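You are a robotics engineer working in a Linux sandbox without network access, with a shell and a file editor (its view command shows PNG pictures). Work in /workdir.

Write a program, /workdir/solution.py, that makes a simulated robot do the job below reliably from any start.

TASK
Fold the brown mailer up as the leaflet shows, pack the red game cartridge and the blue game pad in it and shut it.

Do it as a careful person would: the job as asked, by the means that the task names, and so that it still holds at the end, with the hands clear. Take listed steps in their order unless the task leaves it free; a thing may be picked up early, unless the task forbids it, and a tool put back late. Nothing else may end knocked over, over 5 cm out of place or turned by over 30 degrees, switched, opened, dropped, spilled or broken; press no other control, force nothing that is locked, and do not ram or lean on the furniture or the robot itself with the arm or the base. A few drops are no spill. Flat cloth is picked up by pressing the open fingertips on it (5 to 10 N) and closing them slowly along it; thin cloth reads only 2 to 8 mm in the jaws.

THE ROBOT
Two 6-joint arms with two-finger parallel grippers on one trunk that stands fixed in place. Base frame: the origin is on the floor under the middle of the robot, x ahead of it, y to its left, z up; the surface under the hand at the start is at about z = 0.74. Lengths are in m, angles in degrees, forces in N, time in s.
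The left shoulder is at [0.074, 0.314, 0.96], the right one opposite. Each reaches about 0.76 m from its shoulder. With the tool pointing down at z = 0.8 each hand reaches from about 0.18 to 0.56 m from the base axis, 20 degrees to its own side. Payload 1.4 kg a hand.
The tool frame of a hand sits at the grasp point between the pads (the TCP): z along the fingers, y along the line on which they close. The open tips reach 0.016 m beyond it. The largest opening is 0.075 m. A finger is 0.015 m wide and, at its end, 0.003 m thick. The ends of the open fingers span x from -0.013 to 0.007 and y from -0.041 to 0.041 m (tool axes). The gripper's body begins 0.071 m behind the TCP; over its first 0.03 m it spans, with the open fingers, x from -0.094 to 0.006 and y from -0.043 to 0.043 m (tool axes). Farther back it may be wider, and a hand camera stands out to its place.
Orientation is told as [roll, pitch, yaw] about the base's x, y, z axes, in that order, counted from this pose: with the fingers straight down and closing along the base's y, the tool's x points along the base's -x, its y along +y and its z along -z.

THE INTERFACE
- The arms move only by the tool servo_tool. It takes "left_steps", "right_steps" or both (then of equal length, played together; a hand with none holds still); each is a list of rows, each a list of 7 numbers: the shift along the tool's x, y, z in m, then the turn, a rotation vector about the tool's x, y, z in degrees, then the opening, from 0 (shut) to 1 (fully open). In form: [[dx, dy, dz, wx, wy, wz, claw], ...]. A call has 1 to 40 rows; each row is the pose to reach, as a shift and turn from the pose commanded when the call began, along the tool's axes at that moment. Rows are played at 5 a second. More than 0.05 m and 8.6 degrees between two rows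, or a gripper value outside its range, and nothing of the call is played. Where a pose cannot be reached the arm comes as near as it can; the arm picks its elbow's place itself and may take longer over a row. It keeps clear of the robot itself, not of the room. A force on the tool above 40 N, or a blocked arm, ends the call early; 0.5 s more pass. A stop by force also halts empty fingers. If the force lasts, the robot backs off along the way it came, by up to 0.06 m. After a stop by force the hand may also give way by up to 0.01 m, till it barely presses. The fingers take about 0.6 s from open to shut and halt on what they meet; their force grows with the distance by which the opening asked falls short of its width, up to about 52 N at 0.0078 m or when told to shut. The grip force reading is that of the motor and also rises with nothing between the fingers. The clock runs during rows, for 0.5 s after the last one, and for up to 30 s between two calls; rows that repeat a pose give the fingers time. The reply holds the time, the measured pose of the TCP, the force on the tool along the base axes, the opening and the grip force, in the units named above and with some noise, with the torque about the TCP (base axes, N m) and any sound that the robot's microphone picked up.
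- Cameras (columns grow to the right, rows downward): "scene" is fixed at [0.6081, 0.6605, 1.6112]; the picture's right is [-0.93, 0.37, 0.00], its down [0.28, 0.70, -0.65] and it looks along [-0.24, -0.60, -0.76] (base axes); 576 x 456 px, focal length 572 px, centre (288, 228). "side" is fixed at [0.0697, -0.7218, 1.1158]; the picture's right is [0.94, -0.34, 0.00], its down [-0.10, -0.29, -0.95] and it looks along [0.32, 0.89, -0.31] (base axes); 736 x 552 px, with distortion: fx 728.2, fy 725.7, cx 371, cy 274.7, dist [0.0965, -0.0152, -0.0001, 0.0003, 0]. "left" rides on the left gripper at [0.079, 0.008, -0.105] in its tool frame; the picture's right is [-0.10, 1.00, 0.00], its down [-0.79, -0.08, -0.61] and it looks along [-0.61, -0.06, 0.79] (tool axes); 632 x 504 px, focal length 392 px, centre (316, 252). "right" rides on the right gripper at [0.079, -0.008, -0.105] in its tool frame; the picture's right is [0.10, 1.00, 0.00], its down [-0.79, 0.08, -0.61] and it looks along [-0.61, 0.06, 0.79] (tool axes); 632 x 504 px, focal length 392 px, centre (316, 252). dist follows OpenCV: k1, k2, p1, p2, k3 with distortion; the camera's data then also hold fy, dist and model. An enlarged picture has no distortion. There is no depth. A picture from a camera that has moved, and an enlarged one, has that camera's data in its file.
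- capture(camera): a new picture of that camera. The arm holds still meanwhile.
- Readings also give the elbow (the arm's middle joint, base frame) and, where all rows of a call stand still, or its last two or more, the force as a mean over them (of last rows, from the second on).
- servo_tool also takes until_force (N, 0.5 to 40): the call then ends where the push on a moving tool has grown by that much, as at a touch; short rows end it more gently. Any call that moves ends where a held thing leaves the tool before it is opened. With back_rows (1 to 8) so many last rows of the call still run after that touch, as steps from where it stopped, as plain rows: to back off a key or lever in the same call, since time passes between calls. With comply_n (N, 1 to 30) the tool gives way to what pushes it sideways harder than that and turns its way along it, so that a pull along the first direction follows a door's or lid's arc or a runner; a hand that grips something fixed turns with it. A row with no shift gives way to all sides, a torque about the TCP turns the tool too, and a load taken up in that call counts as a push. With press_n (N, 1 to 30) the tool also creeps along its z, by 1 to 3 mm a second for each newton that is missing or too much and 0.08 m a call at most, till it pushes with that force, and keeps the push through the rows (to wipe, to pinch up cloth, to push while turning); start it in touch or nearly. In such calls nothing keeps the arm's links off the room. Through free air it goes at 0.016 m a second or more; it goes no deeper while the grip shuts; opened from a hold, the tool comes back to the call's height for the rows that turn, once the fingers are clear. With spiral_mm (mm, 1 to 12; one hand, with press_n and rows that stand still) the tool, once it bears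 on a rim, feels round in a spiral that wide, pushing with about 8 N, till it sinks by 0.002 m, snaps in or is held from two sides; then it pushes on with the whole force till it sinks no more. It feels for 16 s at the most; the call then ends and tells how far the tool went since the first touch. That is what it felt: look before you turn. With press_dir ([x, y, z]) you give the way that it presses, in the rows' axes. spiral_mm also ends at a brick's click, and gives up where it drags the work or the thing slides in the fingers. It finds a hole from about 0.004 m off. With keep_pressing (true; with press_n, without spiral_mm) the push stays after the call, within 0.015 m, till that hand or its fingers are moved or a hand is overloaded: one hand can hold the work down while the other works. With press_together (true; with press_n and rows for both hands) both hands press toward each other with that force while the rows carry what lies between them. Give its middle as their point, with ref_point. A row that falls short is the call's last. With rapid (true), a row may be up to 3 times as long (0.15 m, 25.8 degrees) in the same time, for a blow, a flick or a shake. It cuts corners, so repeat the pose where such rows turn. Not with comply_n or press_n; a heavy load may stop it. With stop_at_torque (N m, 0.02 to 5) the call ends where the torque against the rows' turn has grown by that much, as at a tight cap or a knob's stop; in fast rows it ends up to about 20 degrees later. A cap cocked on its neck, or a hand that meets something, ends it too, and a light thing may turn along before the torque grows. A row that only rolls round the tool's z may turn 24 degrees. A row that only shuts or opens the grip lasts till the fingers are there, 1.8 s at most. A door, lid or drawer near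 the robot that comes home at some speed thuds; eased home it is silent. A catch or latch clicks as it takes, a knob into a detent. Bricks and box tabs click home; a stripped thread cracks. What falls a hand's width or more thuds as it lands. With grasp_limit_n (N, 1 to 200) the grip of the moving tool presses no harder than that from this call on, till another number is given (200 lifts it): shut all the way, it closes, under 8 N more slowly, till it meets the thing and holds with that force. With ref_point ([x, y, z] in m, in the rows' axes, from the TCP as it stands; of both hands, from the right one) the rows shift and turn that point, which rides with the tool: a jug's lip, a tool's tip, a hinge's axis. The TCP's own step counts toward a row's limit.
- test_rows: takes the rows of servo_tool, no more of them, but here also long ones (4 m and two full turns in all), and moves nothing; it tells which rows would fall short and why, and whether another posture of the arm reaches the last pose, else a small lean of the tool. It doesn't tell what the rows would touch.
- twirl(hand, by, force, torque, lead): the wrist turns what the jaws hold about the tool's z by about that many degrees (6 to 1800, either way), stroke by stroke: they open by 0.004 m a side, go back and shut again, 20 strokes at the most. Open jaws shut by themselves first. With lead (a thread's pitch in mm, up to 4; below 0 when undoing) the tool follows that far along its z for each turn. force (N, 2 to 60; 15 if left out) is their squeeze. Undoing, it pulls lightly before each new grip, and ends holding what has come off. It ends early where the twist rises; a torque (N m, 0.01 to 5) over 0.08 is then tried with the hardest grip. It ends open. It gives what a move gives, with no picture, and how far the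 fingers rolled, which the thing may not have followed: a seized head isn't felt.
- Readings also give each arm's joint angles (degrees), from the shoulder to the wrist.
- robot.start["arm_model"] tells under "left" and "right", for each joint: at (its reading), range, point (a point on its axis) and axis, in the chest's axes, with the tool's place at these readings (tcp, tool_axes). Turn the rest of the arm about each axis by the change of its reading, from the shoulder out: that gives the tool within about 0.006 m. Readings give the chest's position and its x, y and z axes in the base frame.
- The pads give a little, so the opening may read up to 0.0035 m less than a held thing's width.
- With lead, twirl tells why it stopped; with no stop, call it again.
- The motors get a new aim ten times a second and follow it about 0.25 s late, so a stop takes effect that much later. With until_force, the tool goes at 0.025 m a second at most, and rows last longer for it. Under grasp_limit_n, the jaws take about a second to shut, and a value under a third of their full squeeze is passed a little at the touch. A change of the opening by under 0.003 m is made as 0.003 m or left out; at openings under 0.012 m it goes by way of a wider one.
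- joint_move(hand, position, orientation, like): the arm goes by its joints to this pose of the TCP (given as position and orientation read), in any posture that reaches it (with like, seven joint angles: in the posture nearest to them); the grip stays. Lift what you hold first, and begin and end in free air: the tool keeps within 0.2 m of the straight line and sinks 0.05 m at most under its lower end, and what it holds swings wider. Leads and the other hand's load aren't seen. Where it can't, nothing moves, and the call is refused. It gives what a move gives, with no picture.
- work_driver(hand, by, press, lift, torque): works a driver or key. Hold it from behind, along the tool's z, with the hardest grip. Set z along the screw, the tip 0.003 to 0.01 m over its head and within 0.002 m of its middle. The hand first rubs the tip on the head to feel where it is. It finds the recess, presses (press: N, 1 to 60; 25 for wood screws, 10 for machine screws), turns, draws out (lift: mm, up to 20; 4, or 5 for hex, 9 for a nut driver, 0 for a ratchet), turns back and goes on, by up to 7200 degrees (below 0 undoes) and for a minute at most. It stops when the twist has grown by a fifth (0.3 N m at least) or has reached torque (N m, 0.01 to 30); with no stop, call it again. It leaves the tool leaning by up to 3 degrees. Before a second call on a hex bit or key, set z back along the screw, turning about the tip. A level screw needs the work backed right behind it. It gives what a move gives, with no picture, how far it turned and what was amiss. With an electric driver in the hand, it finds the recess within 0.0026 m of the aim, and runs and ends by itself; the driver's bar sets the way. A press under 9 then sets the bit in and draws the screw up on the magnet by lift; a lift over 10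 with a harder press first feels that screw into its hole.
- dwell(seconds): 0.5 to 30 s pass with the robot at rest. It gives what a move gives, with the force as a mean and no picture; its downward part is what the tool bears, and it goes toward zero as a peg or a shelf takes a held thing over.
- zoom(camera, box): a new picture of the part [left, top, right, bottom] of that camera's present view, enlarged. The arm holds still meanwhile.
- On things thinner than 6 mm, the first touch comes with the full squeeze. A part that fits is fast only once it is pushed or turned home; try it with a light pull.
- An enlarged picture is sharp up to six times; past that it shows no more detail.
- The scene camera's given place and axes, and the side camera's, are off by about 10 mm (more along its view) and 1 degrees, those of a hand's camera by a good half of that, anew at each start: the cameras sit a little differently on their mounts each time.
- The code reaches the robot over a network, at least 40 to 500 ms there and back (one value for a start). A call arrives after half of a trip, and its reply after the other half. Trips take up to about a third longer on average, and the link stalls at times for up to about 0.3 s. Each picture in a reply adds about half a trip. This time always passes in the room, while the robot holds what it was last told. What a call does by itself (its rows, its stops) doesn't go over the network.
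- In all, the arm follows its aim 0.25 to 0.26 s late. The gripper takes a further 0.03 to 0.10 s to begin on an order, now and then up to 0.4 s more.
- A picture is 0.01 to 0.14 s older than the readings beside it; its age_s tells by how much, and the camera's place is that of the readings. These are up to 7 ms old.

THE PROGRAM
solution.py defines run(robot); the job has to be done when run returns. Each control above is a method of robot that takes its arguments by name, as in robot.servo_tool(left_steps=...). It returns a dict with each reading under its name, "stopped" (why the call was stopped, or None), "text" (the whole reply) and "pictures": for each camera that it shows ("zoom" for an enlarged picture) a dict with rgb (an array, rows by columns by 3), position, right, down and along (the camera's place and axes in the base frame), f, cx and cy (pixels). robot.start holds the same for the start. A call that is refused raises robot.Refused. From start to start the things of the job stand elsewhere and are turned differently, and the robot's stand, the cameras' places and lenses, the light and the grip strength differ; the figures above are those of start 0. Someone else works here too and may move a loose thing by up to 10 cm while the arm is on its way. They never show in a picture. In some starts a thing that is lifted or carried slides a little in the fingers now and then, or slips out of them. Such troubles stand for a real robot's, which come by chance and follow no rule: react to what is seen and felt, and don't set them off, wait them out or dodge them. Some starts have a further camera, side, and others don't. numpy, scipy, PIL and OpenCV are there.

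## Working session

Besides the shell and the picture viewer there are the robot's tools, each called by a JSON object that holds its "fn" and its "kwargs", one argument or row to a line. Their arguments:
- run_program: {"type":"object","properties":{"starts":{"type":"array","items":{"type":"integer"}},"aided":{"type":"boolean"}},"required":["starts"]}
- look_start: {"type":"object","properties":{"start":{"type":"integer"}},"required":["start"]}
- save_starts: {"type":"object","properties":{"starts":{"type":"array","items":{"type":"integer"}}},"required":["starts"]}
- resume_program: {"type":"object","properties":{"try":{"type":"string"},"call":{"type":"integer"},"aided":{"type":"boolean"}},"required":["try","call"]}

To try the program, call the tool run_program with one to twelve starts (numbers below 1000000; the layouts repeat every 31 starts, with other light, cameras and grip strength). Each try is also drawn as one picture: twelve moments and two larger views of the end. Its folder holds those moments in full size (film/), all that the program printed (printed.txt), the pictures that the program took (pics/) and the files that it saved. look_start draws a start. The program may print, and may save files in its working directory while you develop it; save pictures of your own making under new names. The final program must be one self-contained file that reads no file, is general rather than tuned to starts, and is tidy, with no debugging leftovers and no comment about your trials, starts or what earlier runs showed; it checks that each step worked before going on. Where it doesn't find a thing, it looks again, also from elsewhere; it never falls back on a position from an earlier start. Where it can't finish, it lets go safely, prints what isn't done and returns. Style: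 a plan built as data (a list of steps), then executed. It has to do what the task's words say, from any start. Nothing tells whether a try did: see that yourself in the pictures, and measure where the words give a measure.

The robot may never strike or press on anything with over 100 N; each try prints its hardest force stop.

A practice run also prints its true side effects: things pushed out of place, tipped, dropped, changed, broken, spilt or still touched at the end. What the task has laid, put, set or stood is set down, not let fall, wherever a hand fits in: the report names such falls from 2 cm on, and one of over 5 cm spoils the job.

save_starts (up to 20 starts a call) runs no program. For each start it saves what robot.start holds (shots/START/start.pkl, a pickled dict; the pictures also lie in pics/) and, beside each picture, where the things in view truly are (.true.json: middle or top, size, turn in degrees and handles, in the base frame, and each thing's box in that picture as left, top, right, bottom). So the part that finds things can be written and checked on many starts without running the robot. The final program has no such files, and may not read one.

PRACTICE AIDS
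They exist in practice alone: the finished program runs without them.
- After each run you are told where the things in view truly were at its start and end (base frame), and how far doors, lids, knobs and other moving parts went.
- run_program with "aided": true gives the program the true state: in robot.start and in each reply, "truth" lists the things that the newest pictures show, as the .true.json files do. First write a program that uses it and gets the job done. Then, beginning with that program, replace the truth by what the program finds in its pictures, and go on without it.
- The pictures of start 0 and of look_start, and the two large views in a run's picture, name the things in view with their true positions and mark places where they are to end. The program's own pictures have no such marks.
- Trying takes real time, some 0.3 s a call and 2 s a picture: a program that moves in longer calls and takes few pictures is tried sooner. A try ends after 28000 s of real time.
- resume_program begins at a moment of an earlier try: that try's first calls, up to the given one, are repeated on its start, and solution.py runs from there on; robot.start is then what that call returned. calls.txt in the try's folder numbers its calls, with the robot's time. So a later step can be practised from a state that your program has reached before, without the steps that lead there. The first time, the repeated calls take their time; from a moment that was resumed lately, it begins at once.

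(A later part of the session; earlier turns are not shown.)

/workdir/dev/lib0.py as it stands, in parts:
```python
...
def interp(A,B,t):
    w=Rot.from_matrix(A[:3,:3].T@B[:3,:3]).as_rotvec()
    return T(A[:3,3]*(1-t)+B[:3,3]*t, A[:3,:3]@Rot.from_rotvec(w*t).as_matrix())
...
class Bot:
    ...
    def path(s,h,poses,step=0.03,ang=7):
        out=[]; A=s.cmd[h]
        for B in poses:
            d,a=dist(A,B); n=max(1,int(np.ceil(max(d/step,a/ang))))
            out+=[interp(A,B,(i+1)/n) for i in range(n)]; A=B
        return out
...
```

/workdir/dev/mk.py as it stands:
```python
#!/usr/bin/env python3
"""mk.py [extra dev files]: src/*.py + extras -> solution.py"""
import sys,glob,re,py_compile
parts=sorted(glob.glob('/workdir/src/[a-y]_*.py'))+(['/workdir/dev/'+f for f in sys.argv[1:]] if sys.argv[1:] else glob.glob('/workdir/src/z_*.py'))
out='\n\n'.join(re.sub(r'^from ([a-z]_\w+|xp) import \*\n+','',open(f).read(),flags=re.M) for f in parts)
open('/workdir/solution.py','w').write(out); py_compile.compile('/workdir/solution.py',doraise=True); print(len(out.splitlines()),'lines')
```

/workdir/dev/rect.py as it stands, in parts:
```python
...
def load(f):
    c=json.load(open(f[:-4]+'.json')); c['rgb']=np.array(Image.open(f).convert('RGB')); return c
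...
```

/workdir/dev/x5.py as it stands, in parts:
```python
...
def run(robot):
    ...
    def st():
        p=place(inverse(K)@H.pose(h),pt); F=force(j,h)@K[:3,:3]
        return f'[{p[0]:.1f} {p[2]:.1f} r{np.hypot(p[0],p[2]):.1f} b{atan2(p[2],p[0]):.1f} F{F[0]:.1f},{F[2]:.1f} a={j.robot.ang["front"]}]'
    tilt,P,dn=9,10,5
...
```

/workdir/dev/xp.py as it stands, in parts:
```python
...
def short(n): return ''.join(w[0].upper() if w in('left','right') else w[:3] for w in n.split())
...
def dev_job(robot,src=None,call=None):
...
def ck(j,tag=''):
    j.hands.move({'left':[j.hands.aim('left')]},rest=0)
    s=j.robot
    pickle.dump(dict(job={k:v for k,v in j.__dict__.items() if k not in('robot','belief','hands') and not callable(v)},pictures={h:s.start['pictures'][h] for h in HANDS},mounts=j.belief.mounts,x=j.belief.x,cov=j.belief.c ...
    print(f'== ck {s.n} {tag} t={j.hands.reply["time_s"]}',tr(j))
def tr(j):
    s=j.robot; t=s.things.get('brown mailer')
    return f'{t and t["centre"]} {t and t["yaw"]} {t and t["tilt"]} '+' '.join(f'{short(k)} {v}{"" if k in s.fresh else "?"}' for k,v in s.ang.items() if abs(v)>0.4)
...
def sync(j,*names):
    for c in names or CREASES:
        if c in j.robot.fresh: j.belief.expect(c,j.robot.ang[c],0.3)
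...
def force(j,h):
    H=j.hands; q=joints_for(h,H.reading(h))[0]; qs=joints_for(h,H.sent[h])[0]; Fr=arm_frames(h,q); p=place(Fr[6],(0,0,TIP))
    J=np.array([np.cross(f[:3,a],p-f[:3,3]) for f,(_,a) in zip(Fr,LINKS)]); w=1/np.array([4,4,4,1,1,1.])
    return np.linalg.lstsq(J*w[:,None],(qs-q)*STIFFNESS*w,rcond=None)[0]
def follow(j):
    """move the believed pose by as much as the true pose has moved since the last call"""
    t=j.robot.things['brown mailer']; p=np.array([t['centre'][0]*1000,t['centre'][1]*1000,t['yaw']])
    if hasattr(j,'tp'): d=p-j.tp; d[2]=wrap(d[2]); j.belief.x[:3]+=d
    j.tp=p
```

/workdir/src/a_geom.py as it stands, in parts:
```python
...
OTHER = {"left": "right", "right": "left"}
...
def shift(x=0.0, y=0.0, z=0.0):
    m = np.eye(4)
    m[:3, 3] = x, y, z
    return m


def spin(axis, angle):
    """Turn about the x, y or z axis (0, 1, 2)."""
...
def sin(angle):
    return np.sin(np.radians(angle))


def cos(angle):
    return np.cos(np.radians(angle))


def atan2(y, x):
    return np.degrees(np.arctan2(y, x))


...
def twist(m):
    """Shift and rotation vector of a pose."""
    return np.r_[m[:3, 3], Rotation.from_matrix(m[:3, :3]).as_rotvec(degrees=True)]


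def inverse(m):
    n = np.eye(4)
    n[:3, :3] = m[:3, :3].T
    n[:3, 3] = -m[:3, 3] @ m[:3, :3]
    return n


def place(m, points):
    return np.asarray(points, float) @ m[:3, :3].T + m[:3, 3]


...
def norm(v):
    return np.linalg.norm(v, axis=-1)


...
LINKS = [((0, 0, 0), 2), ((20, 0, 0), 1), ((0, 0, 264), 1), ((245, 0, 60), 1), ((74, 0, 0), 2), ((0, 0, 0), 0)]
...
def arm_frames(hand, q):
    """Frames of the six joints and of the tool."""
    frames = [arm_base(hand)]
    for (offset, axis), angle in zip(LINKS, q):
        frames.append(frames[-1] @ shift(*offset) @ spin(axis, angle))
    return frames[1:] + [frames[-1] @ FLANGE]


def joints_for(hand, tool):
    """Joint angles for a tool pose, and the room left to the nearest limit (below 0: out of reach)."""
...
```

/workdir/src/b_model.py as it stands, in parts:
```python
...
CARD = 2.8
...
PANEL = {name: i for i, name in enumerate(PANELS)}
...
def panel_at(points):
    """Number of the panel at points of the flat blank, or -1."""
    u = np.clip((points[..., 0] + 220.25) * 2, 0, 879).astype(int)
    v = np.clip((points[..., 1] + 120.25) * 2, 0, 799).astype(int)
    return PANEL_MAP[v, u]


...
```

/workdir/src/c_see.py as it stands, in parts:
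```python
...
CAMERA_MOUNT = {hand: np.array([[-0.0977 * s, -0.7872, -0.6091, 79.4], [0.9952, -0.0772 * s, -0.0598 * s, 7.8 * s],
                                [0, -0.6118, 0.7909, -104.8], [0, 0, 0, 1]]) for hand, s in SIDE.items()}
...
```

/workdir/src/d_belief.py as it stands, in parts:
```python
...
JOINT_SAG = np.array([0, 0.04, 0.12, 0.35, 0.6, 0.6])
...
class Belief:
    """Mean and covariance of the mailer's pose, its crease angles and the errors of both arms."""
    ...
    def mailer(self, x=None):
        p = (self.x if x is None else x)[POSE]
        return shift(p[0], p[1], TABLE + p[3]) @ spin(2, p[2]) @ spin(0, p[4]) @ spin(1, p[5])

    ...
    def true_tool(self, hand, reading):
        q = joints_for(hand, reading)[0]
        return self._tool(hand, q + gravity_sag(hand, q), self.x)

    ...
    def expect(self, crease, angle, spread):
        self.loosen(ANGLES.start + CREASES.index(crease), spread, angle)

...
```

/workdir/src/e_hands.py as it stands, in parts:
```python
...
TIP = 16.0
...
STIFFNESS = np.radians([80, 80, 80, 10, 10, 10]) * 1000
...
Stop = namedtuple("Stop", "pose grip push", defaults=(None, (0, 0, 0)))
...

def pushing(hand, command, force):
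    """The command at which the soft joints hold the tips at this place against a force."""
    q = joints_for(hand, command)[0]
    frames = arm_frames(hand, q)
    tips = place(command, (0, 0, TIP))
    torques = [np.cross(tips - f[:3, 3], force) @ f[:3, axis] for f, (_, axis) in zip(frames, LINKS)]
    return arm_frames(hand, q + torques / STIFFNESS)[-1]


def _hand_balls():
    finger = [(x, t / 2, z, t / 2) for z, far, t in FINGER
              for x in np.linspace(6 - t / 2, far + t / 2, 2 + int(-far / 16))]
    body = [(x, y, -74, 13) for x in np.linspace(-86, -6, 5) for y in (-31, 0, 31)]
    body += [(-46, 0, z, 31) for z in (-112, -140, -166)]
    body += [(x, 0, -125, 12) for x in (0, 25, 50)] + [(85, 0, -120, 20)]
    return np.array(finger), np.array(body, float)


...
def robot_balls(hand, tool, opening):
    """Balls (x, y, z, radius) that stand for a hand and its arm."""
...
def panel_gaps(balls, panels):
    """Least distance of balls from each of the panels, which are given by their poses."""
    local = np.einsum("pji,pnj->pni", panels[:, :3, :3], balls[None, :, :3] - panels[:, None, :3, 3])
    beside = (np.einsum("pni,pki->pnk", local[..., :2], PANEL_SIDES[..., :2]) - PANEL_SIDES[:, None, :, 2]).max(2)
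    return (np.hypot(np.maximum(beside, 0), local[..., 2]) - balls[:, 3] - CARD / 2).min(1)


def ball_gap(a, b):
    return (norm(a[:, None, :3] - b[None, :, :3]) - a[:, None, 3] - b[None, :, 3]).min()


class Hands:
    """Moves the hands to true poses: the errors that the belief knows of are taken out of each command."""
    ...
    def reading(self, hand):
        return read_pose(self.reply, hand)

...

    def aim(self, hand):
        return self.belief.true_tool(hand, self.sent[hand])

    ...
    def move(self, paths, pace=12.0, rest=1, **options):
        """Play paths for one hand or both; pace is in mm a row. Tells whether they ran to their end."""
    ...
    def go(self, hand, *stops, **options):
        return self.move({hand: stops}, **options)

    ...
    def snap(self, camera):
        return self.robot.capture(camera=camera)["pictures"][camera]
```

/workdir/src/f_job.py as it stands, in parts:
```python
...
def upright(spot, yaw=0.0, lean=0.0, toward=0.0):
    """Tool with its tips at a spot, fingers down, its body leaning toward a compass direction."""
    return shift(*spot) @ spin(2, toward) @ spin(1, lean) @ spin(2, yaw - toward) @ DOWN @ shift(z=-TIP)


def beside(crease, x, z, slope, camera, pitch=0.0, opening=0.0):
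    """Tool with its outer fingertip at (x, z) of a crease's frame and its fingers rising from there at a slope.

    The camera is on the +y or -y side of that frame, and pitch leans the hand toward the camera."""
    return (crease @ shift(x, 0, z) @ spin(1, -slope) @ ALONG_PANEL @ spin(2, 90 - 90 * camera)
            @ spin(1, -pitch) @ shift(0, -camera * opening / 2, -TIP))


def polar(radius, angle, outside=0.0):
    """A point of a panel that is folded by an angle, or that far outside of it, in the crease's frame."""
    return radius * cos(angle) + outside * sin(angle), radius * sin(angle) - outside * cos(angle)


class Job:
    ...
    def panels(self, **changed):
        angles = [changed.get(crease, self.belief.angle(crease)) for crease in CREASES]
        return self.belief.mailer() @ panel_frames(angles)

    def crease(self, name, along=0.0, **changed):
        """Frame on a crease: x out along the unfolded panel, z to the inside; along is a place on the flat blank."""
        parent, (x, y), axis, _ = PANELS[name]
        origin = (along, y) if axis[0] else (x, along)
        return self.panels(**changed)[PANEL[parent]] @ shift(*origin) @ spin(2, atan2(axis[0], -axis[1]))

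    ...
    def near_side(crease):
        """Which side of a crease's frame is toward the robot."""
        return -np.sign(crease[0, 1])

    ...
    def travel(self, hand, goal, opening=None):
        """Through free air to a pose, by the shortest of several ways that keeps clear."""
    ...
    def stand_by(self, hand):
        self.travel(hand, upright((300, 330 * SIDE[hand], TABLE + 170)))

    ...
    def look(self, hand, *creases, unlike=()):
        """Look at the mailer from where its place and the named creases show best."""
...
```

{"fn": "resume_program", "kwargs": {
  "try": "022_start3",
  "call": 41,
  "aided": true
}}

```text
start 3: the program crashed; ended at 185 s after 20 calls; force stops 0; side effects: post box front is still touched; picture: runs/023_start3/film.png
truly, at the start (base frame, m): brown mailer middle [0.354, 0.161, 0.741], turned 25.0 degrees; red game cartridge middle [0.491, 0.365, 0.748], turned 108.0 degrees; brown mailer inside top [0.352, 0.164, 0.743], turned 25.0 degrees; blue game pad middle [0.388, -0.234, 0.748], turned -28.0 degrees; brown mailer left front ear middle [0.294, 0.049, 0.741], turned to -0.0 degrees (shut 90.0, open 0.0); brown mailer left inner wall middle [0.194, 0.086, 0.741], turned to -0.0 degrees (shut 90.0, open 0.0); brown mailer left wall top middle [0.223, 0.1, 0.741], turned to -0.0 degrees (shut 90.0, open 0.0); brown mailer left outer wall middle [0.252, 0.113, 0.741], turned to -0.0 degrees (shut 90.0, open 0.0); brown mailer front wall middle [0.387, 0.09, 0.741], turned to 0.0 degrees (shut 90.0, open 0.0); brown mailer back wall middle [0.321, 0.231, 0.741], turned to -0.0 degrees (shut 90.0, open 0.0); brown mailer lid middle [0.289, 0.301, 0.741], turned to -0.0 degrees (shut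 90.0, open 0.0); brown mailer left lid wing middle [0.205, 0.262, 0.741], turned to 0.0 degrees (shut 90.0, open 0.0); brown mailer left back ear middle [0.23, 0.187, 0.741], turned to 0.0 degrees (shut 90.0, open 0.0); brown mailer right lid wing middle [0.374, 0.34, 0.741], turned to 0.0 degrees (shut 90.0, open 0.0); brown mailer right back ear middle [0.414, 0.273, 0.741], turned to 0.0 degrees (shut 90.0, open 0.0); brown mailer tuck flap middle [0.259, 0.367, 0.741], turned to -0.0 degrees (shut 90.0, open 0.0)
truly, at the end (base frame, m): brown mailer middle [0.367, 0.016, 0.742], turned 5.0 degrees; red game cartridge middle [0.491, 0.365, 0.748], turned 108.0 degrees; brown mailer inside top [0.367, 0.019, 0.743], turned 5.0 degrees; blue game pad middle [0.388, -0.234, 0.748], turned -28.0 degrees; brown mailer front wall middle [0.373, -0.052, 0.764], turned to 49.9 degrees (shut 90.0, open 0.0); brown mailer left front ear middle [0.272, -0.06, 0.763], turned to 0.1 degrees (shut 90.0, open 0.0); brown mailer left outer wall middle [0.255, 0.005, 0.742], turned to 0.4 degrees (shut 90.0, open 0.0); brown mailer right front ear middle [0.474, -0.042, 0.763], turned to 0.0 degrees (shut 90.0, open 0.0); brown mailer left wall top middle [0.223, 0.002, 0.742], turned to -0.0 degrees (shut 90.0, open 0.0); brown mailer left inner wall middle [0.192, 0.0, 0.742], turned to -0.0 degrees (shut 90.0, open 0.0); brown mailer back wall middle [0.36, 0.093, 0.742], turned to 0.0 degrees (shut 90.0, open 0.0); brown mailer right outer wall middle [0.479, 0.026, 0.742], turned to 0.0 degrees (shut 90.0, open 0.0); brown mailer left back ear middle [0.259, 0.083, 0.742], turned to 0.5 degrees (shut 90.0, open 0.0); brown mailer right wall top middle [0.511, 0.029, 0.742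], turned to -0.0 degrees (shut 90.0, open 0.0); brown mailer tuck flap middle [0.347, 0.242, 0.742], turned to -0.0 degrees (shut 90.0, open 0.0); brown mailer right back ear middle [0.461, 0.101, 0.742], turned to 0.2 degrees (shut 90.0, open 0.0)
truly, parts that move: brown mailer left front ear turns from 90 (shut) to 0 (open) degrees: -0 at the start, -0 to 0.2 on the way, 0.1 at the end; brown mailer left inner wall turns from 90 (shut) to 0 (open) degrees: -0 at the start, -0 to -0 on the way, -0 at the end; brown mailer left wall top turns from 90 (shut) to 0 (open) degrees: -0 at the start, -0 to -0 on the way, -0 at the end; brown mailer left outer wall turns from 90 (shut) to 0 (open) degrees: -0 at the start, -0 to 0.4 on the way, 0.4 at the end; brown mailer front wall turns from 90 (shut) to 0 (open) degrees: 0 at the start, 0 to 89 on the way, 49.9 at the end; brown mailer back wall turns from 90 (shut) to 0 (open) degrees: -0 at the start, -0 to 0.1 on the way, 0 at the end; brown mailer lid turns from 90 (shut) to 0 (open) degrees: -0 at the start, -0 to -0 on the way, 0 at the end; brown mailer left lid wing turns from 90 (shut) to 0 (open) degrees: 0 at the start, 0 to 0.5 on the way, 0.5 at the end
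peak 87.8 hold 0 rest 44.0 44.0 44.0 [366.  17.   5.]
peak 88.9 hold 15 rest 50.1 50.1 50.1 [367.  16.   5.]
peak 89.0 hold 0 rest 49.9 49.9 49.9 [367.  15.   5.]
Traceback (most recent call last):
  File "solution.py", line 865, in run
    H.set_grip(h,0); arc(A(),peak); p=A()
                     ~~~^^^^^^^^^^
  File "solution.py", line 862, in arc
    def arc(a,b): H.go(h,*[Stop(G(x),None,(0,0,-3)) for x in np.linspace(a,b,2+int(abs(a-b)/8))],pace=14,rest=0)
                  ~~~~^^^^^^^^^^^^^^^^^^^^^^^^^^^^^^^^^^^^^^^^^^^^^^^^^^^^^^^^^^^^^^^^^^^^^^^^^^^^^^^^^^^^^^^^^^
  File "solution.py", line 622, in go
    return self.move({hand: stops}, **options)
           ~~~~~~~~~^^^^^^^^^^^^^^^^^^^^^^^^^^
  File "solution.py", line 604, in move
    rows = {hand: self._rows(hand, stops, pace) for hand, stops in paths.items()}
                  ~~~~~~~~~~^^^^^^^^^^^^^^^^^^^
  File "solution.py", line 595, in _rows
    raise Trouble(f"the {hand} hand cannot reach {np.round(pose[:3, 3])}")
<run_path>.Trouble: the right hand cannot reach [335.  -7. 790.]
```

```bash
cd /workdir
cat > dev/x7lib.py <<'EOF'
from xp import *
def press_on(j,hand,panel,spots,avoid,opening=50,force=20):
    """Press a flat panel on the table with both fingertips, out of the way of what is to come."""
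    best=[]
    for x,y in spots:
        for heading in range(0,360,15):
            tips=np.array([x,y])+np.outer((1,-1),(-sin(heading),cos(heading)))*(opening/2+8)
            if (panel_at(tips)!=PANEL[panel]).any(): continue
            for lean in (-28,-14,0,15,30,42):
                pose=j.belief.mailer()@upright((x,y,CARD),heading+180,lean,heading)@shift(-6*np.sign(lean))
                room=min(j.hands.room(hand,pose),j.hands.room(hand,shift(z=25)@pose))
                if room<4: continue
                balls=robot_balls(hand,shift(z=6)@pose,opening)
                gap=min(min(ball_gap(balls,other)-10,np.min(panel_gaps(balls,panels)[moved],initial=99)) for other,panels,moved in avoid)
                best.append((min(gap,25)+0.3*min(room,20)-0.05*abs(lean),gap,room,x,y,heading,lean,pose))
    b=max(best,key=lambda v:v[0]); print('  hold',np.round(b[:7])); pose=b[-1]
    j.travel(hand,shift(z=22)@pose,opening); j.hands.go(hand,shift(z=4)@pose,Stop(pose,None,(0,0,-force)),pace=8)
    j.holding=(hand,pose,force)
def let_go(j):
    h,pose,_=j.holding; j.hands.go(h,pose,shift(z=30)@pose); j.holding=None
def st(j,h,K,pt,*names):
    p=place(inverse(K)@j.hands.pose(h),pt); F=force(j,h)@K[:3,:3]
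    return f'[{p[0]:.1f} {p[2]:.1f} r{np.hypot(p[0],p[2]):.1f} b{atan2(p[2],p[0]):.1f} F{F[0]:.1f},{F[2]:.1f} '+' '.join(f'{short(n)}={j.robot.ang[n]}{"" if n in j.robot.fresh else "?"}' for n in names)+']'
def raised(panels): return [i for i,p in enumerate(panels) if p[2,2]<0.99]
def fold_flat(j,h,name,along,reach,peak,panel,spots,hold=0):
    H=j.hands; op=30; K=j.crease(name,along); c=j.near_side(K); W=lambda x,z: K[:3,:3]@(x,0,z); pt=(0,c*op/2,TIP); g=OTHER[h]
    T=lambda x,z,s: beside(K,x,z,s,c,0,op); S=lambda: st(j,h,K,pt,name)
    def over(a,d=11,s=72):
        x,z=np.subtract(polar(reach,a,1.4),polar(d,max(s,a)))
        return Stop(T(x,max(z,-1),s),None,W(*polar(-np.interp(a,(20,70,120),(6,3,2)),a,-3)))
    angles=[a for a in np.r_[np.arange(10,peak,10),peak]]
    avoid=[(robot_balls(h,over(a).pose,op),P,raised(P)) for a in (10,50,90,0.5*(90+peak),peak) for P in [j.panels(**{name:a})]]
    press_on(j,g,panel,spots,avoid); _,gp,gf=j.holding
    r=reach-2.5
    j.travel(h,T(r+14,14,81),op); j.hands.snap('scene')
    seat=lambda s,P:[T(r+14,12,s),T(r+12,3,s),Stop(T(r+6,-1,s),None,W(0,-2)),Stop(T(r,-1,s),None,W(-2,-5)),Stop(T(r,-1,s),None,W(-P,-5))]
    H.move({h:seat(81,10),g:[Stop(gp,None,W(8,-gf))]},pace=6); print('seat',S())
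    H.go(h,*[Stop(T(*polar(r,a,1),81),None,W(*polar(-np.interp(a,(0,10),(10,15)),a,-min(.35*a,5)))) for a in (1,8,16,26,36)],pace=9,rest=0); print('lift',S())
    H.move({h:[T(*polar(r+2,36),81),T(r+18,30,81)],g:[Stop(gp,None,W(0,-gf))]},pace=15,rest=0); print('off',S())
    H.move({h:[T(r+18,12,72),*seat(72,4)[1:-2],*map(over,angles[:4])],g:[Stop(gp,None,W(3,-gf))]},pace=7,rest=0); print(angles[3],S())
    for i in range(4,len(angles),4): H.go(h,*map(over,angles[i:i+4]),pace=8,rest=0); print(angles[i:i+4][-1],S())
    if hold: H.reply=j.robot.dwell(seconds=hold); print('held',S())
    rest=0.58*(peak-11.5)
    H.move({h:[over(a).pose for a in np.linspace(peak,rest-12,6)]+[shift(z=35)@over(rest-12).pose],g:[Stop(gp,None,W(0,-gf))]},pace=12); print('rest',S(),tr(j))
    let_go(j); sync(j,name)
EOF
cat > dev/x7.py <<'EOF'
from x7lib import *
def run(robot):
    j=dev_job(robot,'013_start3',22); follow(j)
    fold_flat(j,'right','front',-35,58,160,'base',[(x,25) for x in (-50,-25,0,25,50)])
    j.stand_by('left'); j.look('right','front'); sync(j,'front'); j.stand_by('right'); ck(j,'front up')
    fold_flat(j,'left','flap',0,51.6,100,'lid',[(x,y) for x in (-35,0,35) for y in (135,155)])
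    j.stand_by('right'); j.look('left','flap'); sync(j,'flap'); ck(j,'flap up')
EOF
sed -i 's/\[a-z\]_\\w+|xp)/[a-z]_\\w+|xp|x\\w+lib)/' dev/mk.py; dev/mk.py xp.py x7lib.py x7.py
```

```text
908 lines
```

{"fn": "resume_program", "kwargs": {
  "try": "013_start3",
  "call": 22,
  "aided": true
}}

```text
start 3: the program ran to its end; ended at 171 s after 34 calls; force stops 0; side effects: none; picture: runs/024_start3/film.png
truly, at the start (base frame, m): brown mailer middle [0.354, 0.161, 0.741], turned 25.0 degrees; red game cartridge middle [0.491, 0.365, 0.748], turned 108.0 degrees; brown mailer inside top [0.352, 0.164, 0.743], turned 25.0 degrees; blue game pad middle [0.388, -0.234, 0.748], turned -28.0 degrees; brown mailer left front ear middle [0.294, 0.049, 0.741], turned to -0.0 degrees (shut 90.0, open 0.0); brown mailer left inner wall middle [0.194, 0.086, 0.741], turned to -0.0 degrees (shut 90.0, open 0.0); brown mailer left wall top middle [0.223, 0.1, 0.741], turned to -0.0 degrees (shut 90.0, open 0.0); brown mailer left outer wall middle [0.252, 0.113, 0.741], turned to -0.0 degrees (shut 90.0, open 0.0); brown mailer front wall middle [0.387, 0.09, 0.741], turned to 0.0 degrees (shut 90.0, open 0.0); brown mailer back wall middle [0.321, 0.231, 0.741], turned to -0.0 degrees (shut 90.0, open 0.0); brown mailer lid middle [0.289, 0.301, 0.741], turned to -0.0 degrees (shut 90.0, open 0.0); brown mailer left lid wing middle [0.205, 0.262, 0.741], turned to 0.0 degrees (shut 90.0, open 0.0); brown mailer left back ear middle [0.23, 0.187, 0.741], turned to 0.0 degrees (shut 90.0, open 0.0); brown mailer right lid wing middle [0.374, 0.34, 0.741], turned to 0.0 degrees (shut 90.0, open 0.0); brown mailer right back ear middle [0.414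, 0.273, 0.741], turned to 0.0 degrees (shut 90.0, open 0.0); brown mailer tuck flap middle [0.259, 0.367, 0.741], turned to -0.0 degrees (shut 90.0, open 0.0)
truly, at the end (base frame, m): brown mailer middle [0.356, 0.006, 0.742], turned 1.0 degrees; red game cartridge middle [0.491, 0.365, 0.748], turned 108.0 degrees; brown mailer inside top [0.356, 0.01, 0.743], turned 1.0 degrees; blue game pad middle [0.388, -0.234, 0.748], turned -28.0 degrees; brown mailer tuck flap middle [0.353, 0.228, 0.756], turned to 35.6 degrees (shut 90.0, open 0.0); brown mailer lid middle [0.354, 0.16, 0.742], turned to 0.0 degrees (shut 90.0, open 0.0); brown mailer left lid wing middle [0.261, 0.159, 0.742], turned to 0.5 degrees (shut 90.0, open 0.0); brown mailer right lid wing middle [0.447, 0.162, 0.742], turned to 0.4 degrees (shut 90.0, open 0.0); brown mailer back wall middle [0.355, 0.084, 0.742], turned to -0.0 degrees (shut 90.0, open 0.0); brown mailer left back ear middle [0.254, 0.081, 0.742], turned to 0.5 degrees (shut 90.0, open 0.0); brown mailer right back ear middle [0.456, 0.084, 0.742], turned to 0.4 degrees (shut 90.0, open 0.0); brown mailer left front ear middle [0.256, -0.065, 0.76], turned to 0.1 degrees (shut 90.0, open 0.0); brown mailer front wall middle [0.358, -0.064, 0.761], turned to 43.6 degrees (shut 90.0, open 0.0); brown mailer left outer wall middle [0.244, 0.004, 0.742], turned to 0.0 degrees (shut 90.0, open 0.0); brown mailer right outer wall middle [0.469, 0.008, 0.742], turned to 0.1 degrees (shut 90.0, open 0.0); brown mailer left wall top middle [0.212, 0.004, 0.742], turned to -0.0 degrees (shut 90.0, open 0.0)
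truly, parts that move: brown mailer left front ear turns from 90 (shut) to 0 (open) degrees: -0 at the start, -0 to 0.2 on the way, 0.1 at the end; brown mailer left inner wall turns from 90 (shut) to 0 (open) degrees: -0 at the start, -0 to -0 on the way, -0 at the end; brown mailer left wall top turns from 90 (shut) to 0 (open) degrees: -0 at the start, -0 to -0 on the way, -0 at the end; brown mailer left outer wall turns from 90 (shut) to 0 (open) degrees: -0 at the start, -0 to 0.1 on the way, 0 at the end; brown mailer front wall turns from 90 (shut) to 0 (open) degrees: 0 at the start, 0 to 80.6 on the way, 43.6 at the end; brown mailer back wall turns from 90 (shut) to 0 (open) degrees: -0 at the start, -0.1 to 0.1 on the way, -0 at the end; brown mailer lid turns from 90 (shut) to 0 (open) degrees: -0 at the start, -0 to 0.1 on the way, 0 at the end; brown mailer left lid wing turns from 90 (shut) to 0 (open) degrees: 0 at the start, 0 to 0.5 on the way, 0.5 at the end
  hold [ -3.  -7.  24. -25.  25. 240. -28.]
seat [52.8 -1.9 r52.8 b-2.1 F-9.3,-4.2 fro=0.1]
lift [46.6 20.3 r50.8 b23.6 F-13.9,1.1 fro=22.4]
off [72.8 28.2 r78.1 b21.2 F0.3,1.1 fro=5.5]
40 [48.2 18.2 r51.5 b20.7 F-5.6,2.4 fro=24.1]
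80 [34.0 37.5 r50.6 b47.8 F-7.5,-1.1 fro=47.7]
120 [5.1 39.9 r40.2 b82.8 F-7.2,-6.0 fro=79.7]
160 [-1.5 7.1 r7.3 b102.0 F-6.1,-3.9 fro=80.6]
rest [15.9 77.3 r78.9 b78.3 F-0.2,1.0 fro=43.8] [0.368, 0.015, 0.741] 6.0 0 fro 43.8 Lwin 0.5 Lbacear 0.5
  see#38 right q 0.94 pose [368.3  17.2   6.8] d [1.7 0.8 0.2] 
== ck 40 front up t=121.3 [0.368, 0.014, 0.742] 6.0 0 fro 43.8 Lwin 0.5 Lbacear 0.5
  hold [ 20.  16.  71. -35. 135. 225.  42.]
seat [50.7 -1.4 r50.7 b-1.6 F-10.2,-4.8 fla=0.1]
lift [37.1 22.9 r43.6 b31.7 F-13.6,0.0 fla=26.5]
stopped: stopped in row 7 (right hand): the arm was blocked (hand on something outside); the commanded pose is now the measured one
off [65.4 28.1 r71.1 b23.3 F0.0,0.0 fla=7.5]
40 [39.5 17.2 r43.1 b23.6 F-5.2,2.2 fla=25.5]
80 [24.3 34.5 r42.2 b54.8 F-6.5,-0.9 fla=53.1]
100 [7.2 35.7 r36.4 b78.5 F-4.9,-1.6 fla=72.5]
stopped: stopped in row 10 (right hand): the arm was blocked (hand on something outside); the commanded pose is now the measured one
rest [39.9 52.9 r66.3 b53.0 F0.0,0.0 fla=35.6] [0.357, 0.006, 0.742] 1.0 0 fro 43.6 Lwin 0.5 Lbacear 0.5 fla 35.6
  see#55 left q 0.51 pose [367.5  16.9   6.8] d [-0.8 -0.3  0.1] 
== ck 56 flap up t=170.9 [0.356, 0.006, 0.742] 1.0 0 fro 43.6 Lwin 0.5 Lbacear 0.5 fla 35.6
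```

View /workdir/runs/024_start3/film.png

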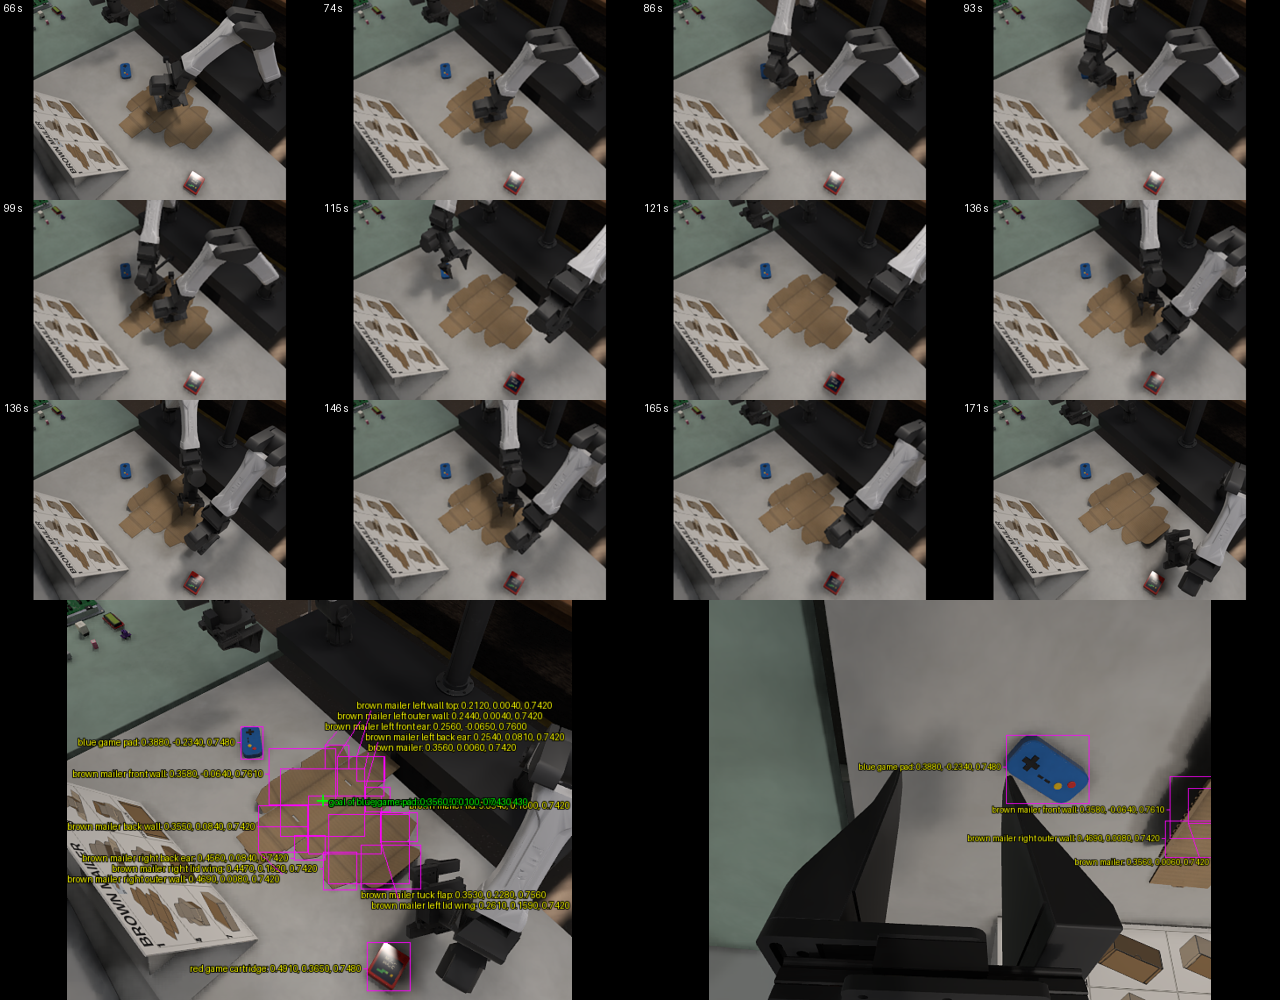

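```bash
cd /workdir; cut -c1-170 runs/024_start3/calls.txt | tail -36
```

```text
21 65.7 s capture
22 67.2 s servo_tool
23 70.4 s servo_tool
24 74.4 s servo_tool
25 78.0 s servo_tool
26 78.5 s capture
27 83.1 s servo_tool
28 85.9 s servo_tool
29 88.3 s servo_tool
30 92.9 s servo_tool
31 94.7 s servo_tool
32 96.5 s servo_tool
33 98.7 s servo_tool
34 102.8 s servo_tool
35 106.1 s servo_tool
36 109.9 s servo_tool
37 114.6 s servo_tool
38 115.0 s capture
39 120.1 s servo_tool
40 121.3 s servo_tool
41 127.7 s servo_tool
42 133.4 s servo_tool
43 136.0 s servo_tool
44 136.4 s capture
45 140.6 s servo_tool
46 143.4 s servo_tool
47 146.3 s servo_tool
48 151.5 s servo_tool
49 153.3 s servo_tool
50 154.6 s servo_tool
51 158.1 s servo_tool
52 160.1 s servo_tool
53 165.4 s servo_tool
54 168.9 s servo_tool
55 169.3 s capture
56 170.9 s servo_tool
```

```bash
cd /workdir; cat > /tmp/t.py <<'EOF'
import sys; sys.path[:0]=['/workdir/src','/workdir/dev']
from xp import *
B=shift(367,17,740)@spin(2,6.8)
def lead(h,pose,F):
    c=pushing(h,pose,F); return norm(c[:3,3]-pose[:3,3]).round(1),norm(twist(inverse(pose)@c)[3:]).round(1),(joints_for(h,c)[0]-joints_for(h,pose)[0]).round(1)
p=B@upright((-35,135,CARD),225+180,42,225)@shift(-6)
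for f in (0,3,8): print('lid holder',f,lead('right',p,B[:3,:3]@(0,f,-20)))
p=B@upright((0,25,CARD),270,35,90)@shift(-6)
for f,d in ((0,18),(8,22)): print('016',lead('left',p,B[:3,:3]@(0,-f,-d)))
p=B@upright((-25,25,CARD),60,-28,240)@shift(6)
for f,d in ((0,20),(8,20)): print('024',lead('left',p,B[:3,:3]@(0,-f,-d)))
K=B@shift(-35,-49,1.4)@spin(2,-90); p=beside(K,55,-1,81,Job.near_side(K),0,30)
for P in (10,14): print('pry',lead('right',p,K[:3,:3]@(-P,0,-5)))
EOF
python3 /tmp/t.py; grep -n "stopped" -r runs/0[01]*/printed.txt | head
```

```text
lid holder 0 (np.float64(157.3), np.float64(27.4), array([ 0. ,  7.2,  4.5, 15.7,  1.3,  0. ]))
lid holder 3 (np.float64(138.1), np.float64(23.4), array([ 0.7,  6.8,  3.8, 12.6,  3.3,  0.5]))
lid holder 8 (np.float64(109.0), np.float64(17.7), array([1.8, 6.2, 2.6, 7.4, 6.5, 1.4]))
016 (np.float64(88.3), np.float64(16.4), array([0. , 4.9, 3. , 7.7, 4.9, 0. ]))
016 (np.float64(62.8), np.float64(9.7), array([-1.6,  5.2,  2.1,  2.2,  0.4, -0. ]))
024 (np.float64(78.9), np.float64(16.3), array([ 0. ,  4.9,  2.4,  0.6, 14.3,  0. ]))
024 (np.float64(47.2), np.float64(8.9), array([-1.4,  4.3,  1.1, -4.6,  8.8, -1. ]))
pry (np.float64(47.2), np.float64(10.4), array([ 2.2,  0.6, -0.6, -6.7,  7.9,  2.3]))
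pry (np.float64(68.8), np.float64(15.2), array([ 3.1,  0.3, -1.1, -9.1, 11.6,  3.3]))
runs/004_start0/printed.txt:1:dict_keys(['stopped', 'text', 'time_s', 'left_position', 'left_orientation', 'left_contact_force', 'left_ft_torque', 'left_opening', 'left_gripper_force', 'left_joint angles', 'left_elbow', 'right_position', 'right_orientation', 'right_contact_force', 'right_ft_torque', 'right_opening', 'right_gripper_force', 'right_joint angles', 'right_elbow', "right joints allow a turn about the tool's z of", 'chest position', 'chest axes', 'truth', 'pictures']) dict_keys([])
runs/004_start0/printed.txt:23:dict_keys(['stopped', 'text', 'taken', 'truth', 'pictures'])
```

```bash
cd /workdir; python3 - <<'EOF'
s=open('src/e_hands.py').read()
old=s[s.index("def pushing"):s.index("def _hand_balls")]
new='''def tip_levers(hand, q):
    """For each joint, the torque that balances a unit force of the tips along x, y and z."""
    frames = arm_frames(hand, q)
    tips = place(frames[-1], (0, 0, TIP))
    return np.array([np.cross(f[:3, axis], tips - f[:3, 3]) for f, (_, axis) in zip(frames, LINKS)])


def pushing(hand, command, force):
    """The command at which the soft joints hold the tips at this place against a force."""
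    q = joints_for(hand, command)[0]
    return arm_frames(hand, q + tip_levers(hand, q) @ force * (1 / STIFFNESS + JOINT_SAG / 1000))[-1]


'''
s=s.replace(old,new)
s=s.replace('''    def aim(self, hand):''','''    def bearing(self, hand):
        """The true pose of a hand that pushes on something, and the force of its tips."""
        q = joints_for(hand, self.reading(hand))[0]
        torques = (joints_for(hand, self.sent[hand])[0] - q) * STIFFNESS
        trust = 1 / np.array([4, 4, 4, 1, 1, 1])
        force = np.linalg.lstsq(tip_levers(hand, q) * trust[:, None], torques * trust, rcond=None)[0]
        return self.belief.true_tool(hand, arm_frames(hand, q - torques * JOINT_SAG / 1000)[-1]), force

    def aim(self, hand):''')
open('src/e_hands.py','w').write(s)
EOF
cat > dev/x7lib.py <<'EOF'
from xp import *
def press_on(j,hand,panel,spots,avoid,opening=50,force=17):
    """Press a flat panel on the table with both fingertips, out of the way of what is to come."""
    best=[]
    for x,y in spots:
        for heading in range(0,360,15):
            tips=np.array([x,y])+np.outer((1,-1),(-sin(heading),cos(heading)))*(opening/2+8)
            if (panel_at(tips)!=PANEL[panel]).any(): continue
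            for lean in (-28,-14,0,15,25,35,44):
                pose=j.belief.mailer()@upright((x,y,CARD),heading+180,lean,heading)@shift(-6*np.sign(lean))
                room=min(j.hands.room(hand,pose),j.hands.room(hand,shift(z=25)@pose))
                if room<4: continue
                lead=norm((pushing(hand,pose,(0,0,-force))-pose)[:3,3])
                balls=robot_balls(hand,shift(z=6)@pose,opening)
                gap=min(min(ball_gap(balls,other)-10,np.min(panel_gaps(balls,panels)[moved],initial=99)) for other,panels,moved in avoid)
                best.append((min(gap,15)+0.3*min(room,15)-0.05*lead-0.5*max(lead-95,0),gap,room,lead,x,y,heading,lean,pose))
    b=max(best,key=lambda v:v[0]); print('  hold',np.round(b[:8])); pose=b[-1]
    j.travel(hand,shift(z=22)@pose,opening); j.hands.go(hand,shift(z=4)@pose,pace=8,rest=0); j.hands.go(hand,Stop(pose,None,(0,0,-force)),pace=20,rest=0)
    j.holding=(hand,pose,force)
def let_go(j):
    h,pose,_=j.holding; j.hands.go(h,pose,shift(z=30)@pose,pace=25,rest=0); j.holding=None
def st(j,h,K,pt,*names):
    P,F=j.hands.bearing(h); p=place(inverse(K)@P,pt); F=F@K[:3,:3]; b=atan2(p[2],p[0])
    return f'[r{np.hypot(p[0],p[2]):.1f} b{b:.1f} y{p[1]:.0f} Fr{F[0]*cos(b)+F[2]*sin(b):.1f} Ft{F[2]*cos(b)-F[0]*sin(b):.1f} '+' '.join(f'{short(n)}={j.robot.ang[n]}{"" if n in j.robot.fresh else "?"}' for n in names)+']'
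def raised(panels): return [i for i,p in enumerate(panels) if p[2,2]<0.99]
def sweep(j,h,K,pt,pose_at,bias,start,end,push=4,step=22,most=12,names=()):
    """Lead a fingertip round a crease, pushing as hard as the panel has resisted so far."""
    a=start
    for _ in range(int((end-start)/step*2)+3):
        goal=min(a+step,end)
        j.hands.go(h,*[Stop(pose_at(x),None,K[:3,:3]@np.insert(polar(-bias(x),x,-push),1,0)) for x in np.linspace(a,goal,4)[1:]],pace=9,rest=0)
        P,F=j.hands.bearing(h); p=place(inverse(K)@P,pt); F=F@K[:3,:3]; a=atan2(p[2],p[0])%360
        push=np.clip(F[2]*cos(a)-F[0]*sin(a)+0.3*(goal-a>3),0,most); print('   ',round(goal),st(j,h,K,pt,*names))
        if a>end-2.5: return True
    return False
def fold_flat(j,h,name,along,reach,peak,panel,spots,hold=0):
    H=j.hands; op=30; K=j.crease(name,along); c=j.near_side(K); W=lambda x,z: K[:3,:3]@(x,0,z); pt=(0,c*op/2,TIP); g=OTHER[h]
    T=lambda x,z,s: beside(K,x,z,s,c,0,op); S=lambda: st(j,h,K,pt,name)
    over=lambda b: T(*polar(reach-np.interp(b,(0,30,60),(2,8,13)),b),np.interp(b,(70,140),(72,52)))
    avoid=[(robot_balls(h,over(a),op),P,raised(P)) for a in np.linspace(10,peak,6) for P in [j.panels(**{name:a})]]
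    press_on(j,g,panel,spots,avoid); _,gp,gf=j.holding
    r=reach-1
    j.travel(h,T(r+13,14,81),op); j.hands.snap('scene')
    seat=lambda s,P:[T(r+13,12,s),T(r+11,3,s),Stop(T(r+5,-1,s),None,W(0,-2)),Stop(T(r,-1,s),None,W(-2,-5)),Stop(T(r,-1,s),None,W(-P,-5))]
    H.move({h:seat(81,10),g:[Stop(gp,None,W(6,-gf))]},pace=7,rest=0); print('seat',S())
    H.go(h,*[Stop(T(*polar(r,a,1),81),None,W(*polar(-np.interp(a,(0,10),(10,14)),a,-min(.45*a,6)))) for a in (1,8,16,26,36)],pace=9,rest=0); print('lift',S())
    H.move({h:[T(*polar(r+2,36),81),T(r+18,30,81),T(r+18,12,72),*seat(72,4)[1:-2],Stop(over(1),None,W(-4,0))],g:[Stop(gp,None,W(3,-gf))]},pace=10,rest=0); print('again',S())
    sweep(j,h,K,pt,over,lambda b: np.interp(b,(10,60),(5,2)),1,peak,names=[name])
    if hold: H.reply=j.robot.dwell(seconds=hold); print('held',S())
    rest=0.58*(peak-11.5)
    H.move({h:[over(a) for a in np.linspace(peak,rest-15,6)]+[shift(z=35)@over(rest-15)],g:[Stop(gp,None,W(0,-gf))]},pace=14,rest=0); print('rest',S(),tr(j))
    let_go(j); sync(j,name)
EOF
cat > dev/x7.py <<'EOF'
from x7lib import *
def run(robot):
    j=dev_job(robot,'013_start3',22); follow(j)
    fold_flat(j,'right','front',-35,58,162,'base',[(x,y) for x in (-50,-25,0,25,50) for y in (22,30)])
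    j.stand_by('left'); j.look('right','front'); sync(j,'front'); j.stand_by('right'); follow(j); ck(j,'front up')
EOF
dev/mk.py xp.py x7lib.py x7.py
```

```text
925 lines
```

{"fn": "resume_program", "kwargs": {
  "try": "013_start3",
  "call": 22,
  "aided": true
}}

```text
start 3: the program ran to its end; ended at 126 s after 22 calls; force stops 0; side effects: none; picture: runs/025_start3/film.png
truly, at the start (base frame, m): brown mailer middle [0.354, 0.161, 0.741], turned 25.0 degrees; red game cartridge middle [0.491, 0.365, 0.748], turned 108.0 degrees; brown mailer inside top [0.352, 0.164, 0.743], turned 25.0 degrees; blue game pad middle [0.388, -0.234, 0.748], turned -28.0 degrees; brown mailer left front ear middle [0.294, 0.049, 0.741], turned to -0.0 degrees (shut 90.0, open 0.0); brown mailer left inner wall middle [0.194, 0.086, 0.741], turned to -0.0 degrees (shut 90.0, open 0.0); brown mailer left wall top middle [0.223, 0.1, 0.741], turned to -0.0 degrees (shut 90.0, open 0.0); brown mailer left outer wall middle [0.252, 0.113, 0.741], turned to -0.0 degrees (shut 90.0, open 0.0); brown mailer front wall middle [0.387, 0.09, 0.741], turned to 0.0 degrees (shut 90.0, open 0.0); brown mailer back wall middle [0.321, 0.231, 0.741], turned to -0.0 degrees (shut 90.0, open 0.0); brown mailer lid middle [0.289, 0.301, 0.741], turned to -0.0 degrees (shut 90.0, open 0.0); brown mailer left lid wing middle [0.205, 0.262, 0.741], turned to 0.0 degrees (shut 90.0, open 0.0); brown mailer left back ear middle [0.23, 0.187, 0.741], turned to 0.0 degrees (shut 90.0, open 0.0); brown mailer right lid wing middle [0.374, 0.34, 0.741], turned to 0.0 degrees (shut 90.0, open 0.0); brown mailer right back ear middle [0.414, 0.273, 0.741], turned to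 0.0 degrees (shut 90.0, open 0.0); brown mailer tuck flap middle [0.259, 0.367, 0.741], turned to -0.0 degrees (shut 90.0, open 0.0)
truly, at the end (base frame, m): brown mailer middle [0.365, 0.022, 0.742], turned 0.0 degrees; red game cartridge middle [0.491, 0.365, 0.748], turned 108.0 degrees; brown mailer inside top [0.365, 0.026, 0.743], turned 0.0 degrees; blue game pad middle [0.388, -0.234, 0.748], turned -28.0 degrees; brown mailer tuck flap middle [0.367, 0.249, 0.742], turned to -0.0 degrees (shut 90.0, open 0.0); brown mailer left lid wing middle [0.273, 0.177, 0.742], turned to 0.5 degrees (shut 90.0, open 0.0); brown mailer lid middle [0.366, 0.176, 0.742], turned to -0.0 degrees (shut 90.0, open 0.0); brown mailer right lid wing middle [0.459, 0.176, 0.742], turned to 0.2 degrees (shut 90.0, open 0.0); brown mailer left back ear middle [0.264, 0.099, 0.742], turned to 0.5 degrees (shut 90.0, open 0.0); brown mailer back wall middle [0.365, 0.1, 0.742], turned to 0.0 degrees (shut 90.0, open 0.0); brown mailer left front ear middle [0.263, -0.054, 0.742], turned to 0.1 degrees (shut 90.0, open 0.0); brown mailer right back ear middle [0.467, 0.098, 0.742], turned to 0.3 degrees (shut 90.0, open 0.0); brown mailer front wall middle [0.364, -0.056, 0.742], turned to 1.0 degrees (shut 90.0, open 0.0); brown mailer left outer wall middle [0.252, 0.023, 0.742], turned to 0.1 degrees (shut 90.0, open 0.0); brown mailer left wall top middle [0.22, 0.023, 0.742], turned to -0.0 degrees (shut 90.0, open 0.0); brown mailer left inner wall middle [0.188, 0.023, 0.742], turned to -0.0 degrees (shut 90.0, open 0.0)
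truly, parts that move: brown mailer left front ear turns from 90 (shut) to 0 (open) degrees: -0 at the start, -0 to 0.2 on the way, 0.1 at the end; brown mailer left inner wall turns from 90 (shut) to 0 (open) degrees: -0 at the start, -0 to -0 on the way, -0 at the end; brown mailer left wall top turns from 90 (shut) to 0 (open) degrees: -0 at the start, -0 to -0 on the way, -0 at the end; brown mailer left outer wall turns from 90 (shut) to 0 (open) degrees: -0 at the start, -0 to 0.1 on the way, 0.1 at the end; brown mailer front wall turns from 90 (shut) to 0 (open) degrees: 0 at the start, 0 to 1 on the way, 1 at the end; brown mailer back wall turns from 90 (shut) to 0 (open) degrees: -0 at the start, -0 to 0.1 on the way, 0 at the end; brown mailer lid turns from 90 (shut) to 0 (open) degrees: -0 at the start, -0 to -0 on the way, -0 at the end; brown mailer left lid wing turns from 90 (shut) to 0 (open) degrees: 0 at the start, 0 to 0.5 on the way, 0.5 at the end
  hold [  6.   7.  13.  90.  50.  30. 255. -28.]
seat [r55.8 b-2.5 y-2 Fr-9.5 Ft-4.4 fro=-0.0]
lift [r58.7 b125.2 y11 Fr0.5 Ft-1.0 fro=1.0]
again [r38.2 b8.7 y2 Fr-0.3 Ft0.3 fro=1.0]
    23 [r35.5 b62.6 y6 Fr1.3 Ft0.1 fro=1.0]
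    85 [r38.9 b77.3 y-0 Fr0.5 Ft0.2 fro=1.0]
    99 [r38.3 b94.2 y-1 Fr0.1 Ft0.1 fro=1.0]
    116 [r35.7 b110.7 y-4 Fr-0.1 Ft0.2 fro=1.0]
    133 [r33.4 b130.6 y-3 Fr-0.1 Ft0.5 fro=1.0]
    153 [r31.0 b154.9 y-1 Fr0.5 Ft1.4 fro=1.0]
    162 [r30.2 b170.9 y-3 Fr0.7 Ft1.4 fro=1.0]
rest [r76.0 b78.5 y-2 Fr1.2 Ft-0.1 fro=1.0] [0.364, 0.022, 0.741] 0.0 0 fro 1.0 Lwin 0.5? Lbacear 0.5
  see#42 right q 0.52 pose [368.8  19.3   6.8] d [2.2 2.9 0.2] 
== ck 44 front up t=125.4 [0.365, 0.022, 0.742] 0.0 0 fro 1.0 Lwin 0.5 Lbacear 0.5
```

```bash
cd /workdir; cat > dev/off.py <<'EOF'
import sys; sys.path[:0]=['/workdir/src','/workdir/dev']
from xp import *
class FakeRobot:
    start=pickle.load(open('/workdir/shots/3/start.pkl','rb'))
def fake(x,y,yaw,**ang):
    j=Job.__new__(Job); j.robot=FakeRobot(); j.belief=Belief(CAMERA_MOUNT); j.hands=Hands(j.robot,j.belief); j.belief.x[:3]=x,y,yaw
    for k,v in ang.items(): j.belief.expect(k.replace('_',' '),v,1)
    return j
EOF
cat > /tmp/t.py <<'EOF'
from off import *
for xc,yc in ((330,-30),(400,-30),(480,-30)):
  j=fake(xc,yc,0)
  for along in (-35,35):
   for s1 in (52,42):
    K=j.crease('front',along); c=j.near_side(K); op=30
    over=lambda b: beside(K,*polar(58-np.interp(b,(0,30,60),(2,8,13)),b),np.interp(b,(70,140),(72,s1)),c,0,op)
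    av=[robot_balls('right',over(a),op) for a in np.linspace(10,162,6)]
    best=[]
    for x in (along-15,along,along+15):
      for y in (25,32):
        for heading in range(0,360,15):
            tips=np.array([x,y])+np.outer((1,-1),(-sin(heading),cos(heading)))*(25+8)
            if (panel_at(tips)!=0).any(): continue
            for lean in (-28,-14,0,15,25,35,44):
                pose=j.belief.mailer()@upright((x,y,CARD),heading+180,lean,heading)@shift(-6*np.sign(lean))
                room=j.hands.room('left',pose)
                if room<4: continue
                b=robot_balls('left',pose,50)
                best.append((round(min(ball_gap(b,o) for o in av)),round(room),round(norm((pushing('left',pose,(0,0,-16))-pose)[:3,3])),x,y,heading,lean))
    print(xc,along,s1,'room',round(min(j.hands.room('right',over(a)) for a in (10,90,162))),sorted(best)[::-1][:3])
EOF
PYTHONPATH=dev python3 /tmp/t.py
```

```text
Traceback (most recent call last):
  File "/tmp/t.py", line 1, in <module>
    from off import *
  File "/workdir/dev/off.py", line 2, in <module>
    from xp import *
  File "/workdir/dev/xp.py", line 1, in <module>
    from f_job import *
  File "/workdir/src/f_job.py", line 1, in <module>
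    from e_hands import *
  File "/workdir/src/e_hands.py", line 1, in <module>
    from d_belief import *
  File "/workdir/src/d_belief.py", line 1, in <module>
    from c_see import *
  File "/workdir/src/c_see.py", line 1, in <module>
    from b_model import *
  File "/workdir/src/b_model.py", line 1, in <module>
    from a_geom import *
  File "/workdir/src/a_geom.py", line 3, in <module>
    import cv2
ModuleNotFoundError: No module named 'cv2'
```

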